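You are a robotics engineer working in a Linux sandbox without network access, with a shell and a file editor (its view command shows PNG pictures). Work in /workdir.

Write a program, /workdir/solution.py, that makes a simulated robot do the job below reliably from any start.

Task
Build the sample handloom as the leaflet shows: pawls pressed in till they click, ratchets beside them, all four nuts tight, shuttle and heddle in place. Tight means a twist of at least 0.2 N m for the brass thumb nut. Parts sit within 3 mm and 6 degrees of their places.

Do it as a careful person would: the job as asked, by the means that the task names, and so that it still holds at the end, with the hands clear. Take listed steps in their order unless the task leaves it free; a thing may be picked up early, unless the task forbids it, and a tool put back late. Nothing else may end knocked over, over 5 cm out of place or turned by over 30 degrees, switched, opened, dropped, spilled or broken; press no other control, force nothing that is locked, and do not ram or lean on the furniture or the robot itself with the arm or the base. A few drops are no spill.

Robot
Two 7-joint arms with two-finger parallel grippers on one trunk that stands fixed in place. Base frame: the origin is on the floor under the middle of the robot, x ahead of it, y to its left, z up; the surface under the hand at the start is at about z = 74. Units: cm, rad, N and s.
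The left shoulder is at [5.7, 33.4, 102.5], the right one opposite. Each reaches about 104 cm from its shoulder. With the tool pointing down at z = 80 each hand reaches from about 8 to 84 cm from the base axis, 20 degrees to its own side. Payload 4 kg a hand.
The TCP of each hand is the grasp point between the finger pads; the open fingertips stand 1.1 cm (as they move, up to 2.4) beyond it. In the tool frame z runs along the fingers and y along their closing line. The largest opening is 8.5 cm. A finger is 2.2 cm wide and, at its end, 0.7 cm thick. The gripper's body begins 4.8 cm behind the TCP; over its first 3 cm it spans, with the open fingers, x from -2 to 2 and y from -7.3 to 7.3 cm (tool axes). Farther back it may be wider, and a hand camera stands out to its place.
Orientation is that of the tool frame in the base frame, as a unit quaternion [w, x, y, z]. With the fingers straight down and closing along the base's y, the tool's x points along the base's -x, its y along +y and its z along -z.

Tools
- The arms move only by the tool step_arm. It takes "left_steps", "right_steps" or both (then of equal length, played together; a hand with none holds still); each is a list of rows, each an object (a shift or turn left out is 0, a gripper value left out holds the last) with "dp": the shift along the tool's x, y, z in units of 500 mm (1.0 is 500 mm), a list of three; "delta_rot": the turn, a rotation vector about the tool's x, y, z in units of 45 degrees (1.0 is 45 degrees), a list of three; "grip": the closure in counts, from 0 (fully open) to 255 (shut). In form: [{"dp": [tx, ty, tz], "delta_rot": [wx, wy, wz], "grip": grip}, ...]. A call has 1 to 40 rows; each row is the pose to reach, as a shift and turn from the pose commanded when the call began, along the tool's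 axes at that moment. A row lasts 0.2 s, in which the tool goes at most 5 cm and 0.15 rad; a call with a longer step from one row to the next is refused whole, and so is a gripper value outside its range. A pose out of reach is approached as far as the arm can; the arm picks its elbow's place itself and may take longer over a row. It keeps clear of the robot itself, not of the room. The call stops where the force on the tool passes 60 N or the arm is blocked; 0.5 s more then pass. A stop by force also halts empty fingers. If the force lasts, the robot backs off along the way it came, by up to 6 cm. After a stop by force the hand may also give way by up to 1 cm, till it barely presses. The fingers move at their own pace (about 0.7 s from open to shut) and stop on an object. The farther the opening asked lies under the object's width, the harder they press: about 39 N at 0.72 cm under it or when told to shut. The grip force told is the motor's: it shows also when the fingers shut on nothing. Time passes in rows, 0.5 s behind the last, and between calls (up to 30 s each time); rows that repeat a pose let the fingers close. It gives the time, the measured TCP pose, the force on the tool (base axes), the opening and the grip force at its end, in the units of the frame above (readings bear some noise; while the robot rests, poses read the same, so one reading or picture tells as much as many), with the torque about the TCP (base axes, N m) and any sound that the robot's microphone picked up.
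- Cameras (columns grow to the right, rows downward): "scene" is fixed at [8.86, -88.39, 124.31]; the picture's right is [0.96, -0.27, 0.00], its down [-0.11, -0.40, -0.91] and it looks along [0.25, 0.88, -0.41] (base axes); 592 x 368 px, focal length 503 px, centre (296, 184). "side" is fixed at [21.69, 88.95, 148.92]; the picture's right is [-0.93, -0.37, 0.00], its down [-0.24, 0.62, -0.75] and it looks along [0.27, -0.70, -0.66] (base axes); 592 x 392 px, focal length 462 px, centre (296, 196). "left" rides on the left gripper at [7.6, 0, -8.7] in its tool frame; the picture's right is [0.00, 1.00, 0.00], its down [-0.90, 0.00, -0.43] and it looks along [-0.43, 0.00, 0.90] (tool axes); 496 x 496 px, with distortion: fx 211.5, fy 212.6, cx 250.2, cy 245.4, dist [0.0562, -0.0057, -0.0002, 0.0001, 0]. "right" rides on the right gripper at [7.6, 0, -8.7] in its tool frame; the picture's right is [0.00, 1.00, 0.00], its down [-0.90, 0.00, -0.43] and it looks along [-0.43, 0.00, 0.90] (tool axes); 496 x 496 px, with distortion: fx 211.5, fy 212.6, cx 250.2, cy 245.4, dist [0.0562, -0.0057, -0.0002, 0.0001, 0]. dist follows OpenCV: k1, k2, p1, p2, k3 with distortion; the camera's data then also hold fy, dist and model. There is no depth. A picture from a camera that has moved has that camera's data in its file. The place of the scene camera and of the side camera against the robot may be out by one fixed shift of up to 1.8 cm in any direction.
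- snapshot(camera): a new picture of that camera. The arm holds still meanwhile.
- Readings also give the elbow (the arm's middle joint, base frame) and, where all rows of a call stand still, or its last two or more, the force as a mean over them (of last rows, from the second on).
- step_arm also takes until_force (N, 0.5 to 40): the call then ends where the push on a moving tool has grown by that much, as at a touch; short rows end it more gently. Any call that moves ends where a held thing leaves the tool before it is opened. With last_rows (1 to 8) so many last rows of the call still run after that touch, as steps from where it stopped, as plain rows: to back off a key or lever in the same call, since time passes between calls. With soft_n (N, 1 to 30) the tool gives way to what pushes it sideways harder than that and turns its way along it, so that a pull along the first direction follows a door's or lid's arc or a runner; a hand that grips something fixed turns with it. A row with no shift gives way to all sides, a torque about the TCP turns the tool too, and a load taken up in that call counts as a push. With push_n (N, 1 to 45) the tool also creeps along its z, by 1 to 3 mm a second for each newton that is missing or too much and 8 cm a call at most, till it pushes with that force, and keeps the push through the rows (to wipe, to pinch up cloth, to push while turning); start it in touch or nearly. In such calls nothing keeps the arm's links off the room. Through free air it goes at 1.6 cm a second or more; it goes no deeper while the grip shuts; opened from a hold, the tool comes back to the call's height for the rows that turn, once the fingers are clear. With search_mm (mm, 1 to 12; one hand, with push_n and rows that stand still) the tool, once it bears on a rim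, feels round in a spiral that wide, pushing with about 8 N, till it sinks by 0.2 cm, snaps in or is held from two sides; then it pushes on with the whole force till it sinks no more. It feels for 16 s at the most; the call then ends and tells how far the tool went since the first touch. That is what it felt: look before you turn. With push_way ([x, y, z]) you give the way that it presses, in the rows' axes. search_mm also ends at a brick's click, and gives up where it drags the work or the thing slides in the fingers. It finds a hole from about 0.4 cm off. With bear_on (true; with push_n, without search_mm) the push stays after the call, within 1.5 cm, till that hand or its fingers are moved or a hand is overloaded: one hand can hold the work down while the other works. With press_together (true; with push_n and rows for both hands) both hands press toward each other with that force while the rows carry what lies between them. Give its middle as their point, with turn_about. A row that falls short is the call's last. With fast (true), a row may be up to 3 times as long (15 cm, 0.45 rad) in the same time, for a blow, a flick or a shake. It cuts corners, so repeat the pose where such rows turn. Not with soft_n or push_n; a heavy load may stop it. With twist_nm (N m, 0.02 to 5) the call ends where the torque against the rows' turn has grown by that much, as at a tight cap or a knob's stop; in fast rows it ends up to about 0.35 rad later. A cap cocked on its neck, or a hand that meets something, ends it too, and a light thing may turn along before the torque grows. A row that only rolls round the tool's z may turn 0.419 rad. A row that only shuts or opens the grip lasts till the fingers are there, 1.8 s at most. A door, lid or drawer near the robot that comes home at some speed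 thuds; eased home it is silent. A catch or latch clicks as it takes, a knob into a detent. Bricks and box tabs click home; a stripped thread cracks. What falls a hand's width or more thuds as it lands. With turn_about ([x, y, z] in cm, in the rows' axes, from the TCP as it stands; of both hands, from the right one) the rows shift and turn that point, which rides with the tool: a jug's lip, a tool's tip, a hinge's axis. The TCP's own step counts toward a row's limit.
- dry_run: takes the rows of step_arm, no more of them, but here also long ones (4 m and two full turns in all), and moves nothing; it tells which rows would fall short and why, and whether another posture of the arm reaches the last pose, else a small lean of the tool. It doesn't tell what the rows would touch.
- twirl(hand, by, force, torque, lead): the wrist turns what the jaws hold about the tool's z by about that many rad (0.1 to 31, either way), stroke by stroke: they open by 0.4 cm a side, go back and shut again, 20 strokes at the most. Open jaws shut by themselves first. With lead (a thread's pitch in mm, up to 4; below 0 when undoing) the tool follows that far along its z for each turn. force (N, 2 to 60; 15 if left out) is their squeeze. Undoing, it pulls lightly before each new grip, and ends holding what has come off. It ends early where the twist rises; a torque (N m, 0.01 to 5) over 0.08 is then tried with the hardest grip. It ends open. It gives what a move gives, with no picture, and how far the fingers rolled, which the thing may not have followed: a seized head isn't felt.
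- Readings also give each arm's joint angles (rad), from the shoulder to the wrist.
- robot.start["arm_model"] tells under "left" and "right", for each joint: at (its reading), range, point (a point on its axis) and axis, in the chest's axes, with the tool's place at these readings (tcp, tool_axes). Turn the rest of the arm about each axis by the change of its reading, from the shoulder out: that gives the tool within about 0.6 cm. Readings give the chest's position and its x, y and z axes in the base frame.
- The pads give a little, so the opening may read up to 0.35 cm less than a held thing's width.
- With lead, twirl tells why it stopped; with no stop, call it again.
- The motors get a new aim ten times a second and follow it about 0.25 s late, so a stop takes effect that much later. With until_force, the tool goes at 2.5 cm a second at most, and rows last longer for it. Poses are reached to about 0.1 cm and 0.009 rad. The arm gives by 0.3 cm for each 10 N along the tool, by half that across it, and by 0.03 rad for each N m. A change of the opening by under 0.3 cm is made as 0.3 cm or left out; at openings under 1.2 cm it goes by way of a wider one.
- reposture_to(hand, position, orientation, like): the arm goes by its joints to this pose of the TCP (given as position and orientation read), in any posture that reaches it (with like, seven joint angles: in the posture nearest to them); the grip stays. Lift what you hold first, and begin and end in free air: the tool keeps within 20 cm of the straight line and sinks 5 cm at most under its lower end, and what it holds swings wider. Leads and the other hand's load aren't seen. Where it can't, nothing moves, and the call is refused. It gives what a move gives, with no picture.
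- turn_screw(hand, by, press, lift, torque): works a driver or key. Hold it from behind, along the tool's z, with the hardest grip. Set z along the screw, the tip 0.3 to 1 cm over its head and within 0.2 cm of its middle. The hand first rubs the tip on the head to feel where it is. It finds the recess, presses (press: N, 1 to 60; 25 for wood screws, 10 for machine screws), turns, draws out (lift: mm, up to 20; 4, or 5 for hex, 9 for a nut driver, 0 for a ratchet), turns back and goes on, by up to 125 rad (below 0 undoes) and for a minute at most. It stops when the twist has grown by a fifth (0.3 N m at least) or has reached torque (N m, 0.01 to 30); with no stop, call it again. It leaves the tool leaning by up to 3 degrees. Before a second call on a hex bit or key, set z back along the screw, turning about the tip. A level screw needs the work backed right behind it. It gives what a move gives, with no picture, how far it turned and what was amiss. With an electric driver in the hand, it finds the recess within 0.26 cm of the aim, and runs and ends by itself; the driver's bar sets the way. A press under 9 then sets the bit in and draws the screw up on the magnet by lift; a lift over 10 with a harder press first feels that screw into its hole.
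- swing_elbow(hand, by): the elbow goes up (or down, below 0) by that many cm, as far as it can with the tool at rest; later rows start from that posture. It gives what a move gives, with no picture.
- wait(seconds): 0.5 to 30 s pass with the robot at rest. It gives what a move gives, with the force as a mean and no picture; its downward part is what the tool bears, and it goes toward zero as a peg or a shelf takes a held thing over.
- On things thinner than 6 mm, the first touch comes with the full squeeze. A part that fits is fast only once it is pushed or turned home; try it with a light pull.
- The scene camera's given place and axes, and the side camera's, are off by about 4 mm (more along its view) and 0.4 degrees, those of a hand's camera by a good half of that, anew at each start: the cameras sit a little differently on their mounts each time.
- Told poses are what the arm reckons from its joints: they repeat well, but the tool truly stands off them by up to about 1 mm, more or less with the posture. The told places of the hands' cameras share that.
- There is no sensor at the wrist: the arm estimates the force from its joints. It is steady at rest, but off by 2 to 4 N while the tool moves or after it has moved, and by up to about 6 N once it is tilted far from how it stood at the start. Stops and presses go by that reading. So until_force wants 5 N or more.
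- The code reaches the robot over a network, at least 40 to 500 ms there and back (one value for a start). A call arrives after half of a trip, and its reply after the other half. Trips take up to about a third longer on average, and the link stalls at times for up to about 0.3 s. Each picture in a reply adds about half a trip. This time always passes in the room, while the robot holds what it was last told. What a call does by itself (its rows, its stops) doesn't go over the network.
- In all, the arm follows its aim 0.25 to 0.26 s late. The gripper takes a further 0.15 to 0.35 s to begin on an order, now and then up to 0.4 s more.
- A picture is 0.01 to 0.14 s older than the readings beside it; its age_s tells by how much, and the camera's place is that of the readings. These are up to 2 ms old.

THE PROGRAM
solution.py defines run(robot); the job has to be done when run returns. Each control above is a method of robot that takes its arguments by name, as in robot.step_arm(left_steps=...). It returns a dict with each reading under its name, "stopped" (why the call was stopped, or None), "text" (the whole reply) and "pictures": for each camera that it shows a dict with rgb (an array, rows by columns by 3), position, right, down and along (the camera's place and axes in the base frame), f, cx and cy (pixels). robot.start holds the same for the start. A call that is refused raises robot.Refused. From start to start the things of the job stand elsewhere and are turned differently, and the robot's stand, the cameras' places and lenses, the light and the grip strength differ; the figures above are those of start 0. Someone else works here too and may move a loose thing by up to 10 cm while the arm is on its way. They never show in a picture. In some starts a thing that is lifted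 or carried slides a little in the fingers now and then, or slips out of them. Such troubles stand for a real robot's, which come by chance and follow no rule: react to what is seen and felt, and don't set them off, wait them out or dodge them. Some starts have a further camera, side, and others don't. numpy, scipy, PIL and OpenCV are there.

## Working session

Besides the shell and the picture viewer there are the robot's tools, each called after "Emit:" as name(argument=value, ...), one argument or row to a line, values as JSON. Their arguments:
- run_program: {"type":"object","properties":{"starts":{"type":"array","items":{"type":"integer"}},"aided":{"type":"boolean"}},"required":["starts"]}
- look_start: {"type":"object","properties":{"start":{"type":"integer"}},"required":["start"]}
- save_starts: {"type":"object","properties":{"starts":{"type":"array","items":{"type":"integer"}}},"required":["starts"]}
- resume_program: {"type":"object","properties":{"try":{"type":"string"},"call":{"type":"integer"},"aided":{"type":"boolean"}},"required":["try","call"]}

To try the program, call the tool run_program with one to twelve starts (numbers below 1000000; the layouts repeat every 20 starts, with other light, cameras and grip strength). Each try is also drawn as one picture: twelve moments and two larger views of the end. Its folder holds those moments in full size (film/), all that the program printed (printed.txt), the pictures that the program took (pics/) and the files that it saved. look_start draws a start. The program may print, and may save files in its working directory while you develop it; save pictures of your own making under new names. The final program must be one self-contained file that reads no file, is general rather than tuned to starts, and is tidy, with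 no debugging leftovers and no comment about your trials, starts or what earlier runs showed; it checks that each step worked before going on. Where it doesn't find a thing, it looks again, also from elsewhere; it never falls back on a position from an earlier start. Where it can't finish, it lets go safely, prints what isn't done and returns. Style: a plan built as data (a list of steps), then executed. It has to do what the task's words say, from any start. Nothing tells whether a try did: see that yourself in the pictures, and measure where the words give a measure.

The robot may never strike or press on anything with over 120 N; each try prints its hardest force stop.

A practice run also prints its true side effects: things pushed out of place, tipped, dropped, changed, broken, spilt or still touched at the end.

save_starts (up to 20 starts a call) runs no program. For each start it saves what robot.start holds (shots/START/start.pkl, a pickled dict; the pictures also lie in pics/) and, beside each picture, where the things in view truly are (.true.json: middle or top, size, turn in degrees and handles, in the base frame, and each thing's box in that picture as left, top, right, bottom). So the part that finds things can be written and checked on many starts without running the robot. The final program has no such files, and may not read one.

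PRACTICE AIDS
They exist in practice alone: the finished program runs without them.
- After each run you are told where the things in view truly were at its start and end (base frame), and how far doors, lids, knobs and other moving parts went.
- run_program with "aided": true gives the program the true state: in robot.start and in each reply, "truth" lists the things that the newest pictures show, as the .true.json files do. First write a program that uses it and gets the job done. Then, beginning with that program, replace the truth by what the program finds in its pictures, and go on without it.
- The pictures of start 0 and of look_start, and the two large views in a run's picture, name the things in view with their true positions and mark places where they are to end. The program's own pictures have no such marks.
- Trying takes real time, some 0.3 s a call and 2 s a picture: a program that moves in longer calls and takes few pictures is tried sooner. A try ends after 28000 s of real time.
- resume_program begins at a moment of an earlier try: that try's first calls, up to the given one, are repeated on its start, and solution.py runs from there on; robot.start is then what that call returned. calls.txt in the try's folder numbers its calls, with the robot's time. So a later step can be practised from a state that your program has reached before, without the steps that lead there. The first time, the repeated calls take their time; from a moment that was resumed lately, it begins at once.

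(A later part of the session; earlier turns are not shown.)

```bash
cd /workdir; cat src/g_bench.py src/h_plan.py
```

```text
# ---------------------------------------------------------------- the bench and moving over it

OVER_LOOSE_PARTS = TABLE_Z + 13


@dataclass(eq=False)
class Part:
    kind: Kind
    pose: np.ndarray
    handled: bool = False
    troubles: int = 0
    step: object = None

    def solids(self):
        return self.kind.shape.solids.moved(self.pose)


@dataclass(eq=False)
class Held(Part):
    """A part in the fingers: its pose in the tool's frame, the pose it was taken from and the edges it showed there."""
    width: float = 0.0
    origin: np.ndarray = None
    trace: Shape = None


class Bench:
    """What is known to stand on the table, and the two hands that work over it, one at a time."""

    def __init__(self, robot):
        self.hands = [Hand(robot, "left"), Hand(robot, "right")]
        self.tray = self.base = self.held = self.waiting = None
        self.loose, self.built = [], []
        self.working = list(self.hands)
        self.trying, self.failed = None, []

    @property
    def hand(self):
        return self.working[0]

    def nearest_hand(self, point):
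        """The hand to send to a point: the one that holds something, or else the nearer."""
        return self.hand if self.held else min(self.hands, key=lambda hand: norm(hand.arm.shoulder - point))

    def fixtures(self):
        if self.tray is None:
            return box((15, 150), 120, (TABLE_Z - 10, TABLE_Z + 12))
        return (TABLE + BOARD + HOLDERS + LEAFLET + RAGS).moved(self.tray)

    def loom(self):
        """The base with all that is built on it, as one shape."""
        return Shape.joined([(BASE, np.eye(4))] + [(part.kind.shape, part.pose) for part in self.built])

    def solids(self, *left_out, with_loom=True):
        out = self.fixtures() + union(part.solids() for part in self.loose if part not in left_out)
        if self.waiting:
            out += self.waiting.solids()
        if with_loom and self.base is not None:
            out += (BASE.solids + union(part.solids() for part in self.built if part not in left_out)).moved(self.base)
        return out

    def on_loom(self, T):
        x, y, z = apply(inv(self.base), T[:3, 3])
        return abs(x) < 13 and abs(y) < 15 and z > 1

    def load(self):
        """The solids of what the working hand holds."""
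        return self.held.solids().moved(self.hand.pose) if self.held else Solids()

    def skin(self, opening):
        """Points on a hand and what it holds, and the extra room that each wants."""
        points, extra = hand_skin(round(min(opening, WIDE), 1))
        load = apply(self.held.pose, self.held.kind.shape.skin) if self.held else np.zeros((0, 3))
        return np.r_[points, load], np.r_[extra, np.zeros(len(load))]

    def still_held(self):
        if self.held and self.hand.opening < self.held.width - 0.5:
            raise Slipped(f"a {self.held.kind.name} slipped out of the {self.hand.name} hand")

    def failures_at(self, hand, T):
        """How often this hand has had trouble in about this pose."""
        return sum(who is hand and gap(T, before)[0] < 2 and gap(T, before)[1] < 20 for who, before in self.failed)

    def call_on(self, hand):
        """Sends the other hand to its resting place."""
        for other in self.hands:
            if other is not hand and other in self.working:
                self.rest(other)
        self.working = [hand]

    @contextlib.contextmanager
    def standing_by(self, other):
        """The working hand waits with its part, which counts as a loose one, while the other hand moves round it."""
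        hand, held = self.hand, self.held
        part = Part(held.kind, hand.pose @ held.pose)
        self.loose.append(part)
        self.waiting, self.held, self.working = hand, None, [other]
        try:
            yield part
        finally:
            self.loose.remove(part)
            self.waiting, self.held, self.working = None, held, [hand]

    def rest(self, hand):
        self.travel(hand, shift(14, 69 * hand.side, 103) @ turn(Z, 90 * hand.side) @ DOWN)

    def route(self, hand, goal, opening):
        """The lowest clear way to the goal that the joints can follow, in three legs: up, across and down."""
        joints = hand.arm.posture(goal, 0.05)
        if joints is None:
            raise Trouble(f"the {hand.name} hand cannot reach that far")
        solids, (points, extra) = self.solids(), self.skin(max(opening, hand.opening))
        lowest = min(goal[2, 3], hand.pose[2, 3])
        if not self.held and norm((goal - hand.pose)[:2, 3]) > 6:
            lowest = max(lowest, OVER_LOOSE_PARTS)

        def room(T):
            return solids.room(apply(T, points), extra)

        for wanted, draw_in in itertools.product((1.5, 0.5), (0, 4, 9)):
            tries = 0
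            for z in np.arange(lowest, 114, 2.0):
                start, end = (self.over(hand, T, z, draw_in) for T in (hand.pose, goal))
                across = hand.crossing(start, end, joints)
                if any(room(T) < wanted for T in across[::-1] + [start]):
                    continue
                legs = between(hand.pose, start, 2), across, between(end, goal, 2.5)
                path = sum(legs, [])
                if draw_in and any(room(T) < max(0, min(wanted, room(goal), room(hand.pose)) - 0.1) for T in path):
                    continue
                if hand.arm.track(path, hand.joints)[1] > min(0.03, hand.arm.margin(hand.joints) - 0.01):
                    return legs, joints
                tries += 1
                if tries == 3:
                    break
        return None, joints

    @staticmethod
    def over(hand, T, z, draw_in):
        """A pose raised to at least z, and drawn in towards the middle of the arm's reach."""
        out = apply(T, WRIST_POINT)[:2] - hand.arm.shoulder[:2]
        return shift(*(unit(out) * draw_in * np.sign(45 - norm(out))), 0) @ at_height(T, max(z, T[2, 3]))

    def travel(self, hand, goal, opening=None):
        """Takes the tool to the goal, clear of all that is known."""
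        for _ in range(3):
            legs, joints = self.route(hand, goal, opening or hand.opening)
            for leg in legs or ():
                if leg is not legs[1] and len(leg) == 1 and gap(hand.pose, leg[0])[0] < 0.15:
                    continue
                stopped = hand.play(leg, opening if leg is legs[1] else None)
                self.still_held()
                if "force" in (stopped or "") or norm(hand.force) > 20:
                    self.failed.append((hand, goal))
                    raise Trouble(f"the {hand.name} arm met something on its way")
                if stopped:
                    break
            if legs and not stopped and gap(hand.pose, goal)[1] < 2:
                return
            self.unwind(hand, goal, joints)
        self.failed.append((hand, goal))
        raise Trouble(f"the {hand.name} arm finds no way")

    def unwind(self, hand, goal, joints):
        """Goes by the joints, high over the bench, where no straight way suits the wrist."""
        DBG('  unwind', hand.name, ypr(hand.pose), ypr(goal))  #dbg
        start, end = (self.over(hand, T, 102, 10) for T in (hand.pose, goal))
        hand.move(self.over(hand, hand.pose, 92, 1))
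        hand.move(start)
        like = hand.arm.solve(end, joints)
        hand.reposture(end, like if hand.arm.margin(like) > 0.1 else joints)
        self.still_held()

    def lookout(self, hand, target, distance, apart_from=(), near=None, sight=None, slant=15, broadside=np.zeros(3)):
        """A tool pose whose camera has a clear sight of the target, from another side than the given views.

        Broadside is the line of a long thing, which is best seen from across it.
        """
        solids = self.solids()
        near = hand.pose if near is None else near
        now = hand.arm.posture(near, 0)
        points, extra = self.skin(hand.opening)
        aim = CAMERA[:3, :3] @ unit(np.array([0, -0.12, 1]))
        options = []
        for yaw, pitch, roll, farther in itertools.product(range(0, 360, 30), (-35, -18, 0, 18), (-24, 0, 24), (0, 5, 11)):
            T = turn(Z, yaw) @ turn(Y, -pitch) @ turn(X, roll) @ DOWN
            ray = T[:3, :3] @ aim
            T[:3, 3] = target - (distance + farther) * ray - T[:3, :3] @ CAMERA[:3, 3]
            spread = min([np.degrees(norm(ray - unit(target - view.eye))) for view in apart_from] + [34])
            cost = gap(near, T)[1] / 60 + abs(tilt_of(-ray) - slant) / 15 + farther / 6 + (34 - spread) / 6
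            options.append((cost + 4 * (abs(ray @ broadside) + abs(T[:3, 0] @ broadside)), T))
        best = None
        around = target + np.array([(1, 1, 0.7), (1, -1, 0.7), (-1, 1, 0.7), (-1, -1, 0.7)])
        for cost, T in sorted(options, key=lambda option: option[0]):
            if best is not None and cost > best[0]:
                break
            joints = hand.arm.posture(T, 0.05)
            if hand.arm.margin(joints) < 0.25 or solids.room(apply(T, points), extra) < 1.5:
                continue
            cost += 4 * (sight or solids).hides(around, apply(T, CAMERA[:3, 3])).mean()
            cost += 3 * self.failures_at(hand, T) + (0 if now is None else abs(joints - now).max() / 3)
            if best is None or cost < best[0]:
                best = cost, T
        if best is None:
            raise Trouble(f"the {hand.name} hand cannot get a sight of that place")
        return best[1]

    def look_at(self, hand, target, distance, **options):
        self.call_on(hand)
        self.travel(hand, self.lookout(hand, np.asarray(target, float), distance, **options))
        view = hand.look()
        view.blockers += self.load()
        return view


# ---------------------------------------------------------------- choosing grasps

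STANDOFF = 4.0
LET_GO = 0.8
NEVER = 1e3


@dataclass(eq=False)
class Grasp:
    """The tool's pose in a held part's frame, and the poses from which closing the fingers leads to it."""
    hold: Hold
    tool: np.ndarray
    approaches: np.ndarray
    cost: float


@functools.lru_cache(None)
def grasps_of(kind):
    """All grasps of a kind in which only the pads meet it."""
    out = []
    for hold in kind.holds:
        points, extra = hand_skin(round(hold.width + LET_GO, 1))
        pivot = shift(0, 0, finger_tip(hold.width) - 0.7)
        for side, around, (rank, bite) in itertools.product(SIDES, turns(hold.axis, 15), enumerate(hold.bites)):
            way = around[:3, :3] @ np.roll(hold.axis, 1)
            tool = frame(hold.point + way * (bite - finger_tip(hold.width)), side * hold.axis, way)
            if kind.shape.solids.room(apply(tool, points), extra) > 0.15:
                askew = [tool @ pivot @ turn(X, 10 * s) @ inv(pivot) for s in SIDES if kind is not BASES]
                askew = [T for T in askew if kind.shape.solids.room(apply(T, points), extra) > 0.08]
                out.append(Grasp(hold, tool, np.array([tool] + askew), hold.cost + 0.4 * rank))
    return out


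@dataclass
class Move:
    """One hand's carrying of a part from its start to its end pose, where a taker may have it from the hand."""
    cost: float
    hand: Hand = None
    grasp: Grasp = None
    start: np.ndarray = None
    approach: np.ndarray = None
    opening: float = 0.0
    end: np.ndarray = None
    taker: Hand = None


def leaning(tools, easy, most):
    """The cost of each tool pose's lean from straight down."""
    lean = np.degrees(np.arccos(np.clip(-tools[:, 2, 2], -1, 1)))
    return np.where(lean < most, (lean / easy) ** 1.5, NEVER)


def turning(tools, T):
    """The turn from T to each tool pose, in half turns."""
    return np.arccos(np.clip((np.einsum("nij,ij->n", tools[:, :3, :3], T[:3, :3]) - 1) / 2, -1, 1)) / np.pi


class Planner:
    """Finds the easiest move of one part among the things that stand round it."""

    def __init__(self, bench, part, *ignored, hands=None):
        self.bench, self.part, self.solids = bench, part, bench.solids(part, *ignored)
        self.hands, self.known = hands or bench.hands, {}

    def strain(self, hand, T, rise):
        """The cost for an arm of holding the tool here, and of coming down to it."""
        joints = hand.arm.posture(T, 0.08)
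        if joints is None or hand.arm.posture(shift(0, 0, rise + 0.5) @ T, 0.08) is None:
            return NEVER
        stretch = 3 * max(0, 0.7 - joints[3]) + 2 * max(0, 0.4 - hand.arm.margin(joints))
        return stretch + 1.5 * self.bench.failures_at(hand, T)

    def crowding(self, T, opening):
        """The cost of how near the open hand comes to other things, here and on its way in."""
        points, extra = hand_skin(round(opening, 1))
        room = self.solids.room(apply(T, points[::7]), extra[::7], 0.5)
        for back in (0, 2, STANDOFF):
            if room < 0.06:
                break
            room = min(room, self.solids.room(apply(T @ shift(0, 0, -back), points), extra, 0.5))
        return NEVER if room < 0.06 else 8 * max(0, 0.33 - room)

    def stance(self, hand, T, openings, rise):
        """The cost of a tool pose with the best of the openings, and that opening."""
        if not hand.arm.spans(T):
            return NEVER, None
        key = np.round(T + 1e-4, 2).tobytes(), openings, rise
            self.known[key] = min((self.crowding(T, opening) + 0.3 * rank, opening) for rank, opening in enumerate(openings))
        cost, opening = self.known[key]
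        if cost < NEVER and (hand, key) not in self.known:
            self.known[hand, key] = cost + self.strain(hand, T, rise)
        return self.known.get((hand, key), NEVER), opening

    def easiest(self, hand, tools, costs, openings, rise, limit):
        """Which of the tool poses is cheapest, given what each costs at the least."""
        best = limit, None, None
        for i in np.argsort(costs):
            if costs[i] >= best[0] - 0.05:
                break
            cost, opening = self.stance(hand, tools[i], openings, rise)
            if costs[i] + cost < best[0]:
                best = costs[i] + cost, i, opening
        return best

    def best_move(self, ends=None, end_costs=0, entry=0, easy=30, most=56, limit=25):
        """The cheapest move to one of the end poses, where the tool may lean easily and at most by so many degrees.

        Without end poses, the cheapest way just to take the part.
        """
        kind, best = self.part.kind, Move(limit)
        if ends is not None and not len(ends):
            return best
        starts, options = self.part.pose @ np.array(kind.twins), []
        for grasp in grasps_of(kind):
            picks = (starts[None] @ grasp.approaches[:, None]).reshape(-1, 4, 4)
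            first = leaning(picks, 30, 62) + 1.5 * (np.arange(len(picks)) >= len(starts))
            second = np.zeros(1) if ends is None else leaning(ends @ grasp.tool, easy, most) + end_costs
            options.append((grasp.cost + first.min() + second.min(), grasp, picks, first, second))
        for least, grasp, picks, first, second in sorted(options, key=lambda option: option[0]):
            if least >= best.cost - 0.05:
                break
            width = grasp.hold.width
            for hand in self.hands:
                spent = grasp.cost + 0.4 * (hand not in self.bench.working)
                cost, i, opening = self.easiest(hand, picks, first + 0.3 * turning(picks, hand.pose),
                                                (width + 1.4, width + 0.8), STANDOFF, best.cost - spent - second.min())
                if i is None:
                    continue
                way, twin = divmod(i, len(starts))
                move = Move(spent + cost, hand, grasp, starts[twin], grasp.approaches[way], opening)
                if ends is not None:
                    puts = ends @ grasp.tool
                    cost, j, _ = self.easiest(hand, puts, second + 0.8 * turning(puts, picks[i]),
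                                              (width + LET_GO,), entry + 1.5, best.cost - move.cost)
                    if j is None:
                        continue
                    move.cost, move.end = move.cost + cost, ends[j]
                best = move
        return best

    def can_take(self):
        return self.best_move().hand is not None

    def to_seat(self, seat, limit=25):
        kind = self.part.kind
        if kind is NUTS and tilt_of(self.part.pose[:3, 2]) > 2:
            return Move(NEVER)
        return self.best_move(seat @ np.array(kind.twins), 0, kind.entry, 15, 2 if kind is NUTS else 56, limit)

    def resting_places(self, bound_for, rests, keep_off=0):
        """Free poses on the felt that the hands at the part and at its goal can both reach, with their costs."""
        kind, tray, here = self.part.kind, self.bench.tray, self.part.pose[:3, 3]
        spots = apply(tray, [(x, y, -BASE_THICK) for x in np.arange(-18, 12, 1.5) for y in np.arange(-42, 40, 2.0)])
        things = self.solids.floors(False)
        free = things.distance(spots + 0.5 * Z)
        costs = np.maximum(0, 5 - free) / 5 + np.maximum(0, 12 - things.distance(spots + 7 * Z)) / 8
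        costs += (norm(spots - here, axis=1) + norm(spots - bound_for, axis=1)) / 120
        costs += 2 * (norm(spots - self.bench.base[:3, 3], axis=1) < 12)
        for point, weight in ((here, 0.05), (bound_for, 0.3)):
            shoulder = min((hand.arm.shoulder for hand in self.bench.hands), key=lambda at: norm(at - point))
            costs += weight * np.maximum(0, np.abs(norm((spots - shoulder)[:, :2], axis=1) - 48) - 17)
        for _, before in self.bench.failed:
            costs += 1.5 * (norm((spots - before[:3, 3])[:, :2], axis=1) < 4)
        ends, end_costs, taken = [], [], []
        for i in np.argsort(costs):
            if free[i] < 2 or norm(spots[i] - here) < keep_off or any(norm(spots[i] - other) < 6 for other in taken):
                continue
            count = len(ends)
            for around, (rest, cost) in itertools.product(turns(Z, 30), rests):
                T = tray @ around @ rest
                T[:3, 3] = spots[i] - Z * (kind.shape.skin @ T[2, :3]).min()
                skin = apply(T, kind.shape.skin)
                if things.room(skin) > 1 and BOARD.moved(tray).distance(skin * (1, 1, 0) + Z * (TABLE_Z + 0.4)).max() < -0.39:
                    ends.append(T)
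                    end_costs.append(costs[i] + cost)
            if len(ends) > count:
                taken.append(spots[i])
            if len(taken) == 9:
                break
        return np.array(ends), np.array(end_costs) - min(end_costs, default=0)

    def to_felt(self, seat):
        """A move that sets the part down the right way up, or else so that a next move can do that."""
        kind, tilt = self.part.kind, tilt_of(self.part.pose[:3, 2])
        rests = [(np.eye(4), 0)]
        if kind is NUTS:
            rests += [(turn(Y, angle), abs(angle) / 15) for angle in (-30, -15, 15, 30)]
        elif tilt > 125:
            rests += [(rest, 2) for rest in kind.rests[1:5]]
        elif tilt > 55 and not self.part.handled:
            rests += [(levelled(kind, shift(-self.part.pose[:3, 3]) @ self.part.pose)[0], 5)]

        def go_on(move):
            then = Planner(self.bench, Part(kind, kind.tidied(levelled(kind, move.end)[0])), self.part)
            onward = then.to_seat(seat, 14)
            if onward.hand is None and tilt_of(then.part.pose[:3, 2]) > 55:
                onward = then.best_move(*then.resting_places(seat[:3, 3], rests[:1]), 1)
                onward.cost += 5
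            return onward

        return self.first_of_two(*self.resting_places(seat[:3, 3], rests), go_on)

    def to_other_hand(self, seat):
        """A move that holds a long part out, half righted, so that the other hand can take it to its seat."""
        kind, options = self.part.kind, []
        offers = [shift(x, 0, 92) @ around @ turn(kind.shape.long_axis, 45) for x in (38, 47) for around in turns(Z, 22)]
        for giver, taker in itertools.permutations(self.hands):
            def go_on(move):
                then = Planner(self.bench, Part(kind, move.end), self.part, hands=[taker])
                then.solids += (gripper(move.grasp.hold.width) + WRIST).moved(move.end @ move.grasp.tool)
                return then.to_seat(seat, 14)

            ends = np.array([T for T in offers if T[1, 2] * taker.side > 0.5])
            move = Planner(self.bench, self.part, hands=[giver]).first_of_two(ends, 2 * abs(ends[:, 0, 2]), go_on)
            options.append(replace(move, taker=taker))
        return min(options, key=lambda option: option.cost)

    def first_of_two(self, ends, costs, go_on):
        """The move to one of the end poses that is cheapest together with the move that has to follow it."""
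        best = Move(NEVER)
        for tried in range(60):
            move = self.best_move(ends, costs, 1)
            if move.hand is None or move.cost >= best.cost or tried > 5 and best.hand is not None:
                break
            onward = go_on(move)
            if onward.hand is not None:
                move.cost += onward.cost
                best = min(best, move, key=lambda option: option.cost)
            costs = costs + [NEVER * np.allclose(end, move.end) for end in ends]
        return best

    def out_of_the_way(self):
        return self.best_move(*self.resting_places(self.part.pose[:3, 3], [(np.eye(4), 0)], 9), 1)
```

```bash
cd /workdir; cat src/i_look.py src/k_leaflet.py; cat dev/drill.py dev/log.py
```

```text
# ---------------------------------------------------------------- keeping track of things

# Where to look for the base, as tool positions; then where each hand looks over the tray, and for what.
OVERVIEWS = (((42, -12), (58, -12), (54, 6), (42, 10)), ((34, -26), (50, -28), (62, -2), (34, 0)))
SWEEPS = {"right": ((-15, -12), (-10, -28), (-12, -43), (2, -43), (14, -43), (8, -26)),
          "left": ((-17, 19), (-17, 36), (-4, 42), (-3, 20), (12, 22), (16, 40), (4, 34))}
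GROUPS = {"right": ([CLOTH_BEAMS], [WARP_BEAMS], [SHUTTLES], [PAWLS] * 2, [NUTS] * 4),
          "left": ([HEDDLES], [CHEEKS] * 2, [BEARINGS] * 4 + [POSTS] * 2)}


class Finder(Bench):
    """Finds the base and the parts with the hands' cameras."""

    def find_base(self):
        hand, views = self.hands[1], []
        self.call_on(hand)
        for spots in OVERVIEWS:
            for x, y in spots:
                self.travel(hand, shift(x, y, 101) @ turn(Z, -20) @ DOWN, WIDE)
                views.append(hand.look())
            for _, fit in hunt([BASES], views, ((20, -45, TABLE_Z + BOARD_THICK), (90, 40, BASE_Z + 0.1)), Solids()):
                if fit.support > SURE:
                    self.base = at_height(levelled(BASES, fit.pose)[0], BASE_Z)
                    self.tray = self.base.copy()
                    return
        raise Trouble("the base is not to be seen")

    def calibrate(self, hand, first):
        """Measures the hand's camera against the base, and brings the hand's reckoning into line with it."""
        views, middle = [], self.base[:3, 3]
        for attempt in range(2):
            for yaw in (0, 60, 120, 170):
                near = at_height(shift(middle), 95) @ turn(Z, hand.side * (yaw + 30 * attempt)) @ DOWN
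                views.append(self.look_at(hand, middle, 30, apart_from=views, near=near, slant=22))
            seen = fit_mount(views, BASE, self.base, Solids(), 0.05)
            DBG('calibrated', hand.name, ypr(seen), ypr(hand.mount), rate_pose(views, BASE, seen).support)  #dbg
            if rate_pose(views, BASE, seen).support > SURE:
                if first:
                    self.base = at_height(levelled(BASES, seen)[0], BASE_Z)
                    self.tray = self.base.copy()
                hand.correct(self.base[:3, 3] - seen[:3, 3], views)
                return views
            views, hand.mount[:] = [], np.eye(4)
        raise Trouble(f"the {hand.name} camera does not show the base clearly")

    def region(self, kind, middle, half):
        """The lowest and highest corner of the space round a point in which a part may lie."""
        corners = apply(self.tray, [(x, y, 0) for x in (-23, 28) for y in (-58, 56)])
        low, high = np.maximum(corners.min(0), middle - half), np.minimum(corners.max(0), middle + half)
        on_loom = bool(self.built) and norm((middle - self.base[:3, 3])[:2]) < 25
        return (*low[:2], TABLE_Z), (*high[:2], TABLE_Z + 8 + 3.5 * (kind is HEDDLES) + on_loom * (3.5 if kind.small else 6))

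    def sweep(self, hand, slant, offset=0):
        spots = apply(self.tray, [(x + offset, y, -1) for x, y in SWEEPS[hand.name]])
        return [self.look_at(hand, spot, 28, slant=slant) for spot in spots]

    def collect(self, wanted, views, middle, half, likely=None):
        """Adds the parts found to the loose ones, and strikes them off the wanted kinds.

        A likely pose of the first kind is tried before the space round the middle is searched.
        """
        kind, solids, found = wanted[0], self.solids(), []
        guesses = [] if likely is None else [likely]
        if kind is HEDDLES:
            guesses.append(self.tray @ HEDDLE_IN_RACK)
        for T in guesses:
            fit = settle(kind, clearest(views, kind.shape, T, solids), [T], solids.near(T[:3, 3], 30))
            if fit.support > SURE + 0.07 * kind.small and believable(kind, fit, solids):
                found = [(kind, fit)]
                break
        for kind, fit in found or hunt(wanted, views, self.region(kind, middle, half), solids):
            self.loose.append(Part(kind, kind.tidied(fit.pose)))
            wanted.remove(kind)
            DBG('found', kind.name, ypr(self.loose[-1].pose), fit.support)  #dbg

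    def search_tray(self, groups):
        """Looks over the whole tray from new sides till the groups of parts are all found."""
        for slant, offset in ((22, -3), (12, 4)):
            if any(groups):
                views = [view for hand in self.hands for view in self.sweep(hand, slant, offset)]
                views += [self.look_at(self.hand, apply(self.base, (x, 0, 0)), 28) for x in (-14, 2)]
                for wanted in filter(None, groups):
                    self.collect(wanted, views, self.tray[:3, 3], 60)

    def survey(self):
        self.find_base()
        groups = []
        for hand in self.hands[::-1]:
            views = self.calibrate(hand, first=not groups) + self.sweep(hand, 8)
            for wanted in map(list, GROUPS[hand.name]):
                self.collect(wanted, views, apply(self.tray, (0, 30 * hand.side, 0)), np.array((30, 28, 0)))
                groups.append(wanted)
        self.search_tray(groups)
        for kind in sum(groups, []):
            if not kind.small:
                raise Lost(f"the {kind.name} is not to be found")

    def survey_again(self):
        """Finds all loose parts afresh. One that does not show is still taken to be where it was."""
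        known, kinds = self.loose, [part.kind for part in self.loose]
        views = [view for hand in self.hands for view in self.sweep(hand, 15, 2)]
        self.loose = []
        for group in sum(GROUPS.values(), ()):
            wanted = [kind for kind in kinds if kind in group]
            if wanted:
                self.collect(wanted, views, self.tray[:3, 3], 60)
            for kind in wanted:
                found = [part.pose for part in self.loose if part.kind is kind]
                self.loose.append(max((part for part in known if part.kind is kind),
                                      key=lambda part: min((gap(part.pose, T)[0] for T in found), default=0)))

    def look_closely(self, hand, kind, T, views, slant, **options):
        """Adds a picture of a part from a new side."""
        views.append(self.look_at(hand, T[:3, 3], 20 if kind.small else 25, apart_from=views, slant=slant,
                                  broadside=T[:3, :3] @ kind.shape.long_axis, **options))

    def measure(self, hand, part, near, views):
        """Fits a loose part from pictures taken close by. Returns whether it is about where it was."""
        kind, middle, others = part.kind, part.pose[:3, 3], self.solids(part)
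        for slant in (25, 22, 30):
            self.look_closely(hand, kind, part.pose, views, slant, near=near, sight=others)
            if len(views) > 1:
                fit = settle(kind, views, [part.pose], others.near(middle, 30))
                DBG('examined', kind.name, ypr(kind.tidied(fit.pose)), fit.support, len(views))  #dbg
                moved = gap(fit.pose, part.pose)[0]
                needed = SURE if len(views) > 2 and moved < 0.7 else 0.63
                if fit.support > needed and moved < 2.5 and believable(kind, fit, others):
                    part.pose = kind.tidied(fit.pose)
                    return True
        return False

    def examine(self, hand, part, near):
        """Measures a loose part. Returns the pictures, or None if it had to be sought elsewhere."""
        kind, middle, views = part.kind, part.pose[:3, 3].copy(), []
        if self.measure(hand, part, near, views):
            return views
        self.loose.remove(part)
        wanted = [kind]
        self.collect(wanted, views, middle, 6 + kind.shape.size)
        if not wanted and gap(self.loose[-1].pose, part.pose)[0] < 2.5:
            part.pose, self.loose[-1] = self.loose[-1].pose, part
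            return views
        print(f"A {kind.name} is no longer where it was.")
        self.seek(wanted, hand, middle)
        return None

    def seek(self, wanted, hand, middle, likely=None):
        """Looks for a missing part round where it was, and then all over the tray."""
        if wanted:
            spots = [middle * (1, 1, 0) + Z * BASE_Z + 7 * T[:3, 0] for T in turns(Z, 90)]
            views = [self.look_at(hand, spot, 29, slant=12) for spot in spots]
            self.collect(wanted, views, middle, 14 + wanted[0].shape.size, likely)
        self.search_tray([wanted])
        if wanted:
            raise Lost(f"a {wanted[0].name} is not to be found")

    def follow_loom(self, views, in_front=Solids()):
        """Follows the loom, which slides easily on the felt. Returns whether it is still near where it was."""
        loom, others = self.loom(), self.solids(with_loom=False) + in_front
        jolts = [shift(0.8 * T[:3, 0]) for T in turns(Z, 60)] + [turn(Z, 3 * s) for s in SIDES]
        best = Fit(self.base, 0, 0)
        for jolt in SAME + jolts:
            fit = fit_pose(views, loom, self.base @ jolt, others, ON_BASE_LEVEL, (8, 5, 4, 3, 2, 2))
            best = best_of((best, fit))
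            if best.support > 0.6:
                break
        DBG('  base', ypr(best.pose)[:4], 'by', ypr(inv(self.base) @ best.pose)[[0, 1, 3]], best.support, best.count)  #dbg
        if best.support > 0.45:
            self.base = at_height(levelled(BASES, best.pose)[0], BASE_Z)
        return best.support > 0.45

    def find_loom(self):
        """Fits the loom afresh from farther off. Returns the pictures."""
        hand, views = self.nearest_hand(self.base[:3, 3]), []
        for count in (3, 6):
            while len(views) < count:
                views.append(self.look_at(hand, self.base[:3, 3], 31, apart_from=views[-2:]))
            if self.follow_loom(views):
                return views
            whole = replace(BASES, shape=self.loom(), materials={name: 1 for name in MATERIALS if name != "felt"})
            low, high = self.region(BASES, self.base[:3, 3], 28)
            for _, fit in hunt([whole], views, (low, (*high[:2], BASE_Z + 0.1)), self.solids(with_loom=False)):
                self.base = at_height(levelled(BASES, fit.pose)[0], BASE_Z)
            if self.follow_loom(views):
                return views
        raise Trouble("the loom is not to be found")

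    def shown_in(self, part, seat, play, tied):
        """Whether pictures that are tied to the loom show a part in a seat, and the right way round."""
        kind, others = part.kind, self.solids(part).moved(inv(self.base))
        turned = [turn(Z, 180)] if kind in (POSTS, BEARINGS) else []
        fit = max((fit_pose(tied, kind.shape, seat @ change, others, leeway(3, 0.2), (5, 4, 3, 2, 2))
                   for change in kind.shape.slides() + turned), key=Fit.worth)
        if part in self.loose:
            part.pose = kind.tidied(self.base @ fit.pose)
        distance, angle = gap(seat, fit.pose)
        DBG('  confirm', kind.name, ypr(fit.pose @ inv(seat))[3:], fit.pose[:3, 3] - seat[:3, 3], fit.support, fit.count)  #dbg
        return fit.support > 0.47 and distance < play and angle < {NUTS: 180, SHUTTLES: 8}.get(kind, 3.7)

    def lies_in(self, part, seat, play):
        """Whether a part lies in a seat of the loom, by pictures from several sides."""
        hand, views, tied = self.hand, [self.hand.look()], []
        for slant in (38, 30, 42, None):
            if self.follow_loom(views[-1:]):
                tied.append(views[-1].moved(inv(self.base)))
            if len(tied) > 1 and self.shown_in(part, seat, play, tied):
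                return True
            if slant:
                self.look_closely(hand, part.kind, self.base @ seat, views, slant, sight=self.solids(part))
        return False


# ---------------------------------------------------------------- the leaflet

ENDS, FLANKS = {"back": 1, "front": -1}, {"left": 1, "right": -1}


def facing(s):
    return turn(Z, 0 if s > 0 else 180)


PLAN = [
    *(Step(f"{end} pawl", PAWLS, shift(s * SOCKET_X, SOCKET_Y, 1.9), stands_off=0.1, push=30, secure=Builder.press_home)
      for end, s in ENDS.items()),
    *(Step(f"{flank} cheek", CHEEKS, shift(0, t * STUD_Y, 2.5)) for flank, t in FLANKS.items()),
    Step("warp beam", WARP_BEAMS, shift(AXLE_X, 0, 4.72), slack=0.25),
    Step("cloth beam", CLOTH_BEAMS, shift(-AXLE_X, 0, 4.72), slack=0.25),
    *(Step(f"{end} {flank} bearing block", BEARINGS, shift(s * (STUD_X + 1.8), t * STUD_Y, 5.7) @ facing(s),
           slack=0.7, swivel=(-1.8, 0, 0)) for flank, t in FLANKS.items() for end, s in ENDS.items()),
    *(Step(f"{end} {flank} nut", NUTS, shift(s * STUD_X, t * STUD_Y, 7.2), stands_off=0.62, secure=Builder.tighten)
      for flank, t in FLANKS.items() for end, s in ENDS.items()),
    *(Step(f"{flank} heddle block", POSTS, shift(0, t * STUD_Y, 6.4) @ facing(t)) for flank, t in FLANKS.items()),
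    Step("shuttle", SHUTTLES, shift(SHUTTLE_X, 0, 4.75), slack=0.25),
    Step("heddle", HEDDLES, shift(0, 0, 10.2), edge_first=True),
]


def run(robot):
    builder = Builder(robot, PLAN)
    try:
        builder.survey()
        builder.draw_base_near()
        while builder.to_do:
            builder.install(builder.to_do[0])
            DBG('time', builder.hand.reply['time_s'], 'cpu', time.process_time(), 'MB', resource.getrusage(0).ru_maxrss // 1024)  #dbg
            if not builder.to_do:
                builder.audit()
    except (Trouble, Unfinished) as reason:
        print(f"Stopped: {reason}. Not done: {', '.join(step.name for step in builder.to_do) or 'the last check'}.")
    try:
        builder.stand_clear()
    except Trouble as reason:
        print(f"The hands are not clear: {reason}.")
# practice: a short plan, with each long part let fall once on its way
PLAN[:]=[s for s in PLAN if not s.kind.small or s.kind is POSTS]
_play=Hand.play;_D={}
def play(s,poses,opening=None,**o):
    b=_G.get('b');held=b and b.held
    if held and held.trace is not None and s is b.hand and not held.kind.small and not o and b.to_do:
        if 'rng' not in _D: _D['rng']=np.random.default_rng(int(abs(b.tray[1,3])*1e4))
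        name=b.to_do[0].name
        if name not in _D: _D[name]=_D['rng'].uniform(2,32) if _D['rng'].random()<ODDS.get(held.kind.name,0) else 1e9
        at=s.pose
        for k,T in enumerate(poses):
            _D[name]-=gap(at,T)[0];at=T
            if _D[name]<0 and k<len(poses)-1:
                _D[name]=1e9;DBG('DROP',ypr(T@held.pose))
                _play(s,poses[:k+1]);_play(s,poses[k+1:k+3],held.width+1.2);s.grip(0)
                return 'left the tool'
    return _play(s,poses,opening,**o)
Hand.play=play
ODDS={'cheek':0.7,'heddle':0.8,'warp beam':0.5,'cloth beam':0.5,'shuttle':0.6}
_n=[0,0];_G={}
_look=Hand.look
def look(s):
    v=_look(s);_n[0]+=1;b=_G.get('b');keep(v,'v%03d'%_n[0],tool=s.pose,hand=s.name,opening=s.opening,truth=_G.get('truth'),base=b and b.base,held=b and b.held and (b.held.kind.name,b.held.pose));print('    [v%03d c%d]'%(_n[0],_n[1]));return v
Hand.look=look
class Counted:
    def __init__(s,r): s.r=r;s.start=r.start;s.Refused=r.Refused
    def __getattr__(s,k):
        f=getattr(s.r,k)
        def g(**a):
            _n[1]+=1;rep=f(**a);_G['truth']=rep.get('truth')
            if 'heard' in rep['text'] or rep.get('stopped') and not ('until_force' in a or 'push_n' in a or k=='twirl') or 'short' in rep['text']: print('    !c%d'%_n[1],k,brief(rep)[:260])
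            return rep
        return g
_K={k.name:k for k in (BASES,PAWLS,CHEEKS,CLOTH_BEAMS,WARP_BEAMS,BEARINGS,NUTS,POSTS,SHUTTLES,HEDDLES)}
def _dump(b,i):
    _G['b']=b
    P=lambda L:[(p.kind.name,p.pose,p.handled,p.troubles) for p in L]
    pickle.dump(dict(i=i,n=list(_n),tray=b.tray,base=b.base,loose=P(b.loose),built=P(b.built),working=[h.name for h in b.working],
        failed=[(h.name,T) for h,T in b.failed],hands=[dict(mount=h.mount,offsets=h.offsets,bias=h.bias,arm=h.arm.__dict__,reply={k:v for k,v in h.reply.items() if k not in('pictures','arm_model','truth')}) for h in b.hands]),open('state%02d.pkl'%i,'wb'))
    print('== state%02d at call %d'%(i,_n[1]))
def _restore(b,d):
    P=lambda L:[Part(_K[n],T,h,t) for n,T,h,t in L];H={h.name:h for h in b.hands}
    b.tray,b.base,b.loose,b.built=d['tray'],d['base'],P(d['loose']),P(d['built'])
    for p in b.built: p.step=min((s for s in PLAN if s.kind is p.kind),key=lambda s:gap(s.seat,p.pose)[0]);b.to_do.remove(p.step)
    b.working=[H[n] for n in d['working']];b.failed=[(H[n],T) for n,T in d['failed']]
    for h,e in zip(b.hands,d['hands']): h.mount,h.offsets,h.bias=e['mount'],e['offsets'],e['bias'];h.arm.__dict__.update(e['arm']);h.read(e['reply'])
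_install=Builder.install
def install(s,step):
    i=PLAN.index(step)
    while i in _G.setdefault('seen',set()): i+=20
    _G['seen'].add(i);_dump(s,i);return _install(s,step)
Builder.install=install
_run=run
RESUME=None
def run(robot):
    if RESUME:
        d=pickle.load(open(RESUME,'rb'));_n[:]=d['n'];c=Counted(robot);c.start=pickle.load(open('/workdir/shots/0/start.pkl','rb'))
        Builder.survey=lambda s:_restore(s,d);Builder.draw_base_near=lambda s:None
        return _run(c)
    _run(Counted(robot))
```

```bash
cd /workdir; sed -n 1,260p src/j_build.py
```

```text
# ---------------------------------------------------------------- building

THREAD_PITCH, NUT_TORQUE = 1.0, 0.3

# The heddle's way into its slots, leaning on its front lower edge: that edge's place across and along them and its
# height over their rims, then the lean and the pitch. One end goes in first, and the edge then finds the front walls.
EDGE_FIRST = np.array([(-0.2, -0.3, 0.7, 25, 1.2), (-0.2, -0.3, -0.03, 25, 1.2), (-0.2, 0.22, -0.03, 25, 1.2),
                       (-0.2, 0.22, -0.3, 25, 0), (-0.2, 0, -0.3, 25, 0), (-0.72, 0, -0.33, 25, 0),
                       (-0.88, 0, -0.42, 0, 0), (-0.6, 0, -1.1, 0, 0)])


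@dataclass(eq=False)
class Step:
    """One part to put in, with its seat in the base's frame.

    It slides down till it stands off its seat by so much, and counts as down within the slack.
    It may be wriggled round its swivel point, or led in edge first. The push is given in the grip.
    Secure takes the part home and tells whether it got there.
    """
    name: str
    kind: Kind
    seat: np.ndarray
    slack: float = 0.45
    stands_off: float = 0.0
    swivel: tuple = None
    edge_first: bool = False
    push: float = 0.0
    secure: object = None


def squared(pose, hold):
    """A part's pose in the tool's frame once the pads have centred and squared it."""
    axis = pose[:3, :3] @ hold.axis
    out = spin(np.cross(axis, Y * np.sign(axis[1]))) @ pose
    pinched = apply(inv(pose), (0, 0, finger_tip(hold.width) - 0.7))
    pinched += hold.axis * (hold.axis @ (hold.point - pinched))
    out[:3, 3] = apply(pose, pinched) * (1, 0, 1) - out[:3, :3] @ pinched
    return out


class Builder(Finder):
    """Puts the parts together, step by step."""

    def __init__(self, robot, plan):
        super().__init__(robot)
        self.to_do, self.troubles = list(plan), dict.fromkeys(plan, 0)

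    # -- taking and setting down

    def close_on(self, part, move, views):
        """Looks once more from just over the part and closes the fingers on it. Returns how it is held."""
        hand, kind, hold = move.hand, part.kind, move.grasp.hold
        self.travel(hand, move.start @ move.approach @ shift(0, 0, -STANDOFF), move.opening)
        view, others = hand.look(), self.solids(part)
        level = levelled(kind, move.start)[1] < 1
        fit = fit_pose(views + [view], kind.shape, move.start, others,
                       leeway((0.02, 0.02, 5) if level else 3, 0.3), (4, 3, 2, 2))
        last = fit_pose([view], kind.shape, fit.pose, others, leeway(0.3, 0.08), (4, 3, 2))
        DBG('  take', hand.name, ypr(fit.pose), 'by', ypr(inv(move.start) @ fit.pose), fit.support, last.support, last.count)  #dbg
        if last.support < 0.42 and last.count > 12:
            raise Trouble(f"the {kind.name} is no longer where it was")
        tool = fit.pose @ move.approach
        hand.move(tool @ shift(0, 0, 0.5 - STANDOFF))
        hand.move(tool, 0.4, until_force=9)
        if gap(hand.pose, tool)[0] > 0.35:
            DBG('  blocked', ypr(inv(tool) @ hand.pose), hand.force)  #dbg
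            raise Trouble(f"the fingers do not get round the {kind.name}")
        hand.grip(0)
        DBG('  held', hand.opening, ypr(inv(tool) @ hand.pose), hand.force)  #dbg
        if abs(hand.opening - hold.width) > 0.35:
            hand.grip(max(move.opening, hand.opening + LET_GO))
            raise Trouble(f"the {kind.name} is not squarely between the fingers")
        return Held(kind, squared(inv(hand.pose) @ fit.pose, hold), width=hold.width, origin=fit.pose)

    def trace_hold(self):
        hand, held = self.hand, self.held
        DBG('  ref')  #dbg
        held.trace = traced(hand.look(), held.kind.shape, hand.pose @ held.pose, self.solids())

    def take(self, part, move, views):
        """Closes on a loose part and lifts it straight up."""
        self.held = self.close_on(part, move, views)
        self.loose.remove(part)
        self.trace_hold()
        self.hand.lift(max(3, part.kind.entry + 1.5) if self.on_loom(part.pose) else 3)
        self.still_held()

    def back_away(self, hand):
        hand.draw_back(2 * STANDOFF)
        self.rest(hand)

    def hand_over(self, offer, seat):
        """Holds the part out and lets the other hand take it. Returns that hand's move to the seat."""
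        giver, given, taker, views = self.hand, self.held, offer.taker, []
        self.travel(giver, self.tool_for(offer.end))
        self.check_hold(giver.look())
        with self.standing_by(taker) as part:
            try:
                move = Planner(self, part, hands=[taker]).to_seat(seat)
                if move.hand is None or not self.measure(taker, part, move.start @ move.approach, views):
                    raise Trouble(f"the {taker.name} hand cannot take the {part.kind.name} over")
                move.start = min(part.pose @ part.kind.twins, key=lambda T: gap(T, move.start)[1])
                taken = self.close_on(part, move, views)
            except Trouble:
                self.back_away(taker)
                raise
        self.held, self.working = replace(taken, origin=None), [taker]
        with self.standing_by(giver):
            giver.grip(given.width + 2 * LET_GO)
            self.back_away(giver)
        self.trace_hold()
        return move

    def check_hold(self, view):
        """Measures how the part has slid down or swung between the pads. Returns whether it still sits well."""
        hand, held = self.hand, self.held
        T, closing, pivot = hand.pose @ held.pose, hand.pose[:3, 1], hand.pose @ shift(0, 0, 1.5)
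        best = rate_pose([view], held.trace, T)
        still = best  #dbg
        if best.count < 20:
            return True
        if best.support < 0.72:
            down = unit(closing[2] * closing - Z)
            fit = best_of(rate_pose([view], held.trace, shift(drop * down) @ T) for drop in np.arange(-0.6, 1.4, 0.05))
            best = fit if fit.support > max(0.55, best.support + 0.1) else best
        if best.support < 0.5:
            hold = leeway((0.05, 4, 0.05), (0.5, 0.01, 0.06), frame(view.eye, closing, T[:3, 3] - view.eye))
            jolts = [shift(step, 0, 0) @ turn(Y, angle) for step in (0, -0.5, 0.5) for angle in (0, -6, 6, -15, 15)]
            fit = best_of(fit_pose([view], held.trace, pivot @ jolt @ inv(pivot) @ T, hold=hold, reaches=(10, 7, 5, 3, 2, 2))
                          for jolt in jolts)
            best = fit if fit.support > best.support + 0.17 else best
        DBG('  in hand', *((ypr(inv(pivot) @ f.pose @ inv(T) @ pivot)[[0, 2, 4]], f.support) for f in ([still] if best is still else [still, best])), still.count)  #dbg
        held.pose = inv(hand.pose) @ best.pose
        distance, angle = gap(T, best.pose)
        return best.support > 0.36 and distance < (0.9 if held.kind.small else 2.5) and angle < 12

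    def tool_for(self, pose, rise=0.0):
        return shift(0, 0, rise) @ pose @ inv(self.held.pose)

    def height_over(self, pose):
        return (self.hand.pose @ self.held.pose)[2, 3] - pose[2, 3]

    def lower(self, goal, entry, slack, search_mm=3):
        """Lets the held part down onto its goal, feeling for the way in where it bears on a rim."""
        hand = self.hand
        if self.height_over(goal) > entry:
            hand.move(self.tool_for(goal, entry + 0.6), 1.5)
            hand.move(self.tool_for(goal, entry + 0.4))
        hand.move(self.tool_for(goal, -0.4), 0.15, until_force=6)
        DBG('  lowered', (hand.pose @ self.held.pose - goal)[:3, 3], hand.force)  #dbg
        if search_mm and self.height_over(goal) > slack:
            hand.press(7, 3)
            DBG('  pushed', (hand.pose @ self.held.pose - goal)[:3, 3])  #dbg
        before = np.inf
        while search_mm and slack < self.height_over(goal) < before - 0.3:
            self.still_held()
            before = self.height_over(goal)
            hand.press(8, 3, search_mm=search_mm)
            DBG('  searched', (hand.pose @ self.held.pose - goal)[:3, 3], brief(hand.reply)[17:200])  #dbg
        self.still_held()
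        return -0.6 < self.height_over(goal) <= slack

    def lead_in(self, seat):
        """Levels the heddle on the rims of its slots and leads it into them. Returns whether it got past the rims."""
        hand, held, goal = self.hand, self.held, self.base @ seat
        entry, beside = held.kind.entry, self.base @ shift(0.9, 0, 0) @ seat
        hand.play([self.tool_for(T, entry + rise) for T, rise in ((goal, 2.5), (beside, 2.5), (beside, 1.2))])
        hand.move(self.tool_for(beside, entry - 1), 0.15, until_force=7)
        self.still_held()
        short = entry - self.height_over(goal)
        DBG('  touched', short, hand.force)  #dbg
        if abs(short) > 0.85:
            return False
        held.pose = inv(hand.pose) @ shift(0, 0, short) @ hand.pose @ held.pose
        edge = shift(held.kind.shape.skin.min(0) * (1, 0, 1))
        rims = shift(0, 0, entry) @ self.base @ shift(seat[:3, 3] + edge[2, 3] * Z)
        way = np.concatenate([np.linspace(a, b, 8)[1:] for a, b in zip(EDGE_FIRST, EDGE_FIRST[1:])])
        tools = [self.tool_for(rims @ shift(x, y, z) @ turn(X, -pitch) @ turn(Y, -lean) @ inv(edge) @ at_height(seat, 0))
                 for x, y, z, lean, pitch in way]
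        hand.lift(1)
        hand.move(tools[0], 1.0)
        stopped = hand.play(tools, until_force=18)
        DBG('  led in', stopped, ypr(inv(goal) @ hand.pose @ held.pose), hand.force)  #dbg
        self.still_held()
        return not stopped

    def wriggle(self, point):
        """Swings the held part a little to and fro round one of its points while it is pushed down."""
        hand = self.hand
        hub = shift(apply(hand.pose @ self.held.pose, point))
        swings = [hub @ turn(Z, 4 * np.sin(k * np.pi / 8)) @ inv(hub) @ hand.pose for k in range(1, 17)]
        hand.play(swings, push_n=8, push_way=list(-hand.pose[2, :3]))
        self.still_held()

    def let_go(self):
        """Opens the fingers and draws back. Returns the part, which is then a loose one."""
        hand, part = self.hand, Part(self.held.kind, self.hand.pose @ self.held.pose, handled=True)
        hand.grip(self.held.width + LET_GO)
        self.held = None
        self.loose.append(part)
        hand.draw_back(STANDOFF)
        return part

    def set_down(self, end, anyhow=False):
        kind = self.held.kind
        self.travel(self.hand, self.tool_for(end, 3))
        self.check_hold(self.hand.look())
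        if not self.lower(end, 0.8 if kind.small else 1.8, 0.6, 0 if kind.small else 3) and not anyhow:
            self.hand.lift(2)
            raise Trouble("something is in the way on the felt")
        part = self.let_go()
        part.pose = kind.tidied(levelled(kind, part.pose)[0])

    def put_aside(self, seat):
        """Sets the held part down on free felt, or else where it came from. A long one goes back to its rack."""
        hand, held, end = self.hand, self.held, self.held.origin
        if held.kind.small or end is None or self.on_loom(end):
            planner = Planner(self, Part(held.kind, hand.pose @ held.pose))
            rests = [(rest @ twin, 4 * (rank > 0)) for rank, rest in enumerate(held.kind.rests)
                     for twin in (SAME if held.kind.small else held.kind.twins[:4])]
            ends, costs = planner.resting_places(seat[:3, 3], rests)
            tools = ends.reshape(-1, 4, 4) @ inv(held.pose)
            costs = costs + leaning(tools, 30, 62) + turning(tools, hand.pose)
            index = planner.easiest(hand, tools, costs, (held.width + LET_GO,), 3, 40)[1]
            end = end if index is None else ends[index]
        if end is None:
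            raise Unfinished(f"there is no room to set the {held.kind.name} down")
        self.trying = hand, self.tool_for(end)
        self.set_down(end, anyhow=True)

    # -- putting in

    def aim(self, seat, rise):
        """Brings the held part over its seat and measures both by the camera."""
        for _ in range(3):
            self.travel(self.hand, self.tool_for(self.base @ seat, rise))
            view, before = self.hand.look(), self.base
            if not self.check_hold(view):
                raise Trouble(f"the {self.held.kind.name} has slid too far in the fingers")
            if not self.follow_loom([view], self.load()):
                self.find_loom()
            elif gap(before, self.base)[0] < 1:
                return
        raise Trouble("the loom does not stay in sight")

    def put_in(self, step, seat):
        """Puts the held part into its seat, aiming first from over the top of the loom."""
        hand, kind = self.hand, step.kind
        over_all = STUD_TOP + 2 - apply(seat, kind.shape.skin)[:, 2].min()
        if over_all > kind.entry + 3 and hand.arm.posture(self.tool_for(self.base @ seat, over_all + 1)) is not None:
            self.aim(seat, over_all)
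        for attempt in range(4):
            self.aim(seat, kind.entry + 1.5)
            goal = shift(0, 0, step.stands_off) @ self.base @ seat
            if step.edge_first:
                down = self.lead_in(seat) and self.lower(goal, kind.entry, step.slack, 0)
            else:
                down = self.lower(goal, kind.entry - step.stands_off, step.slack, 3 + attempt // 2)
```

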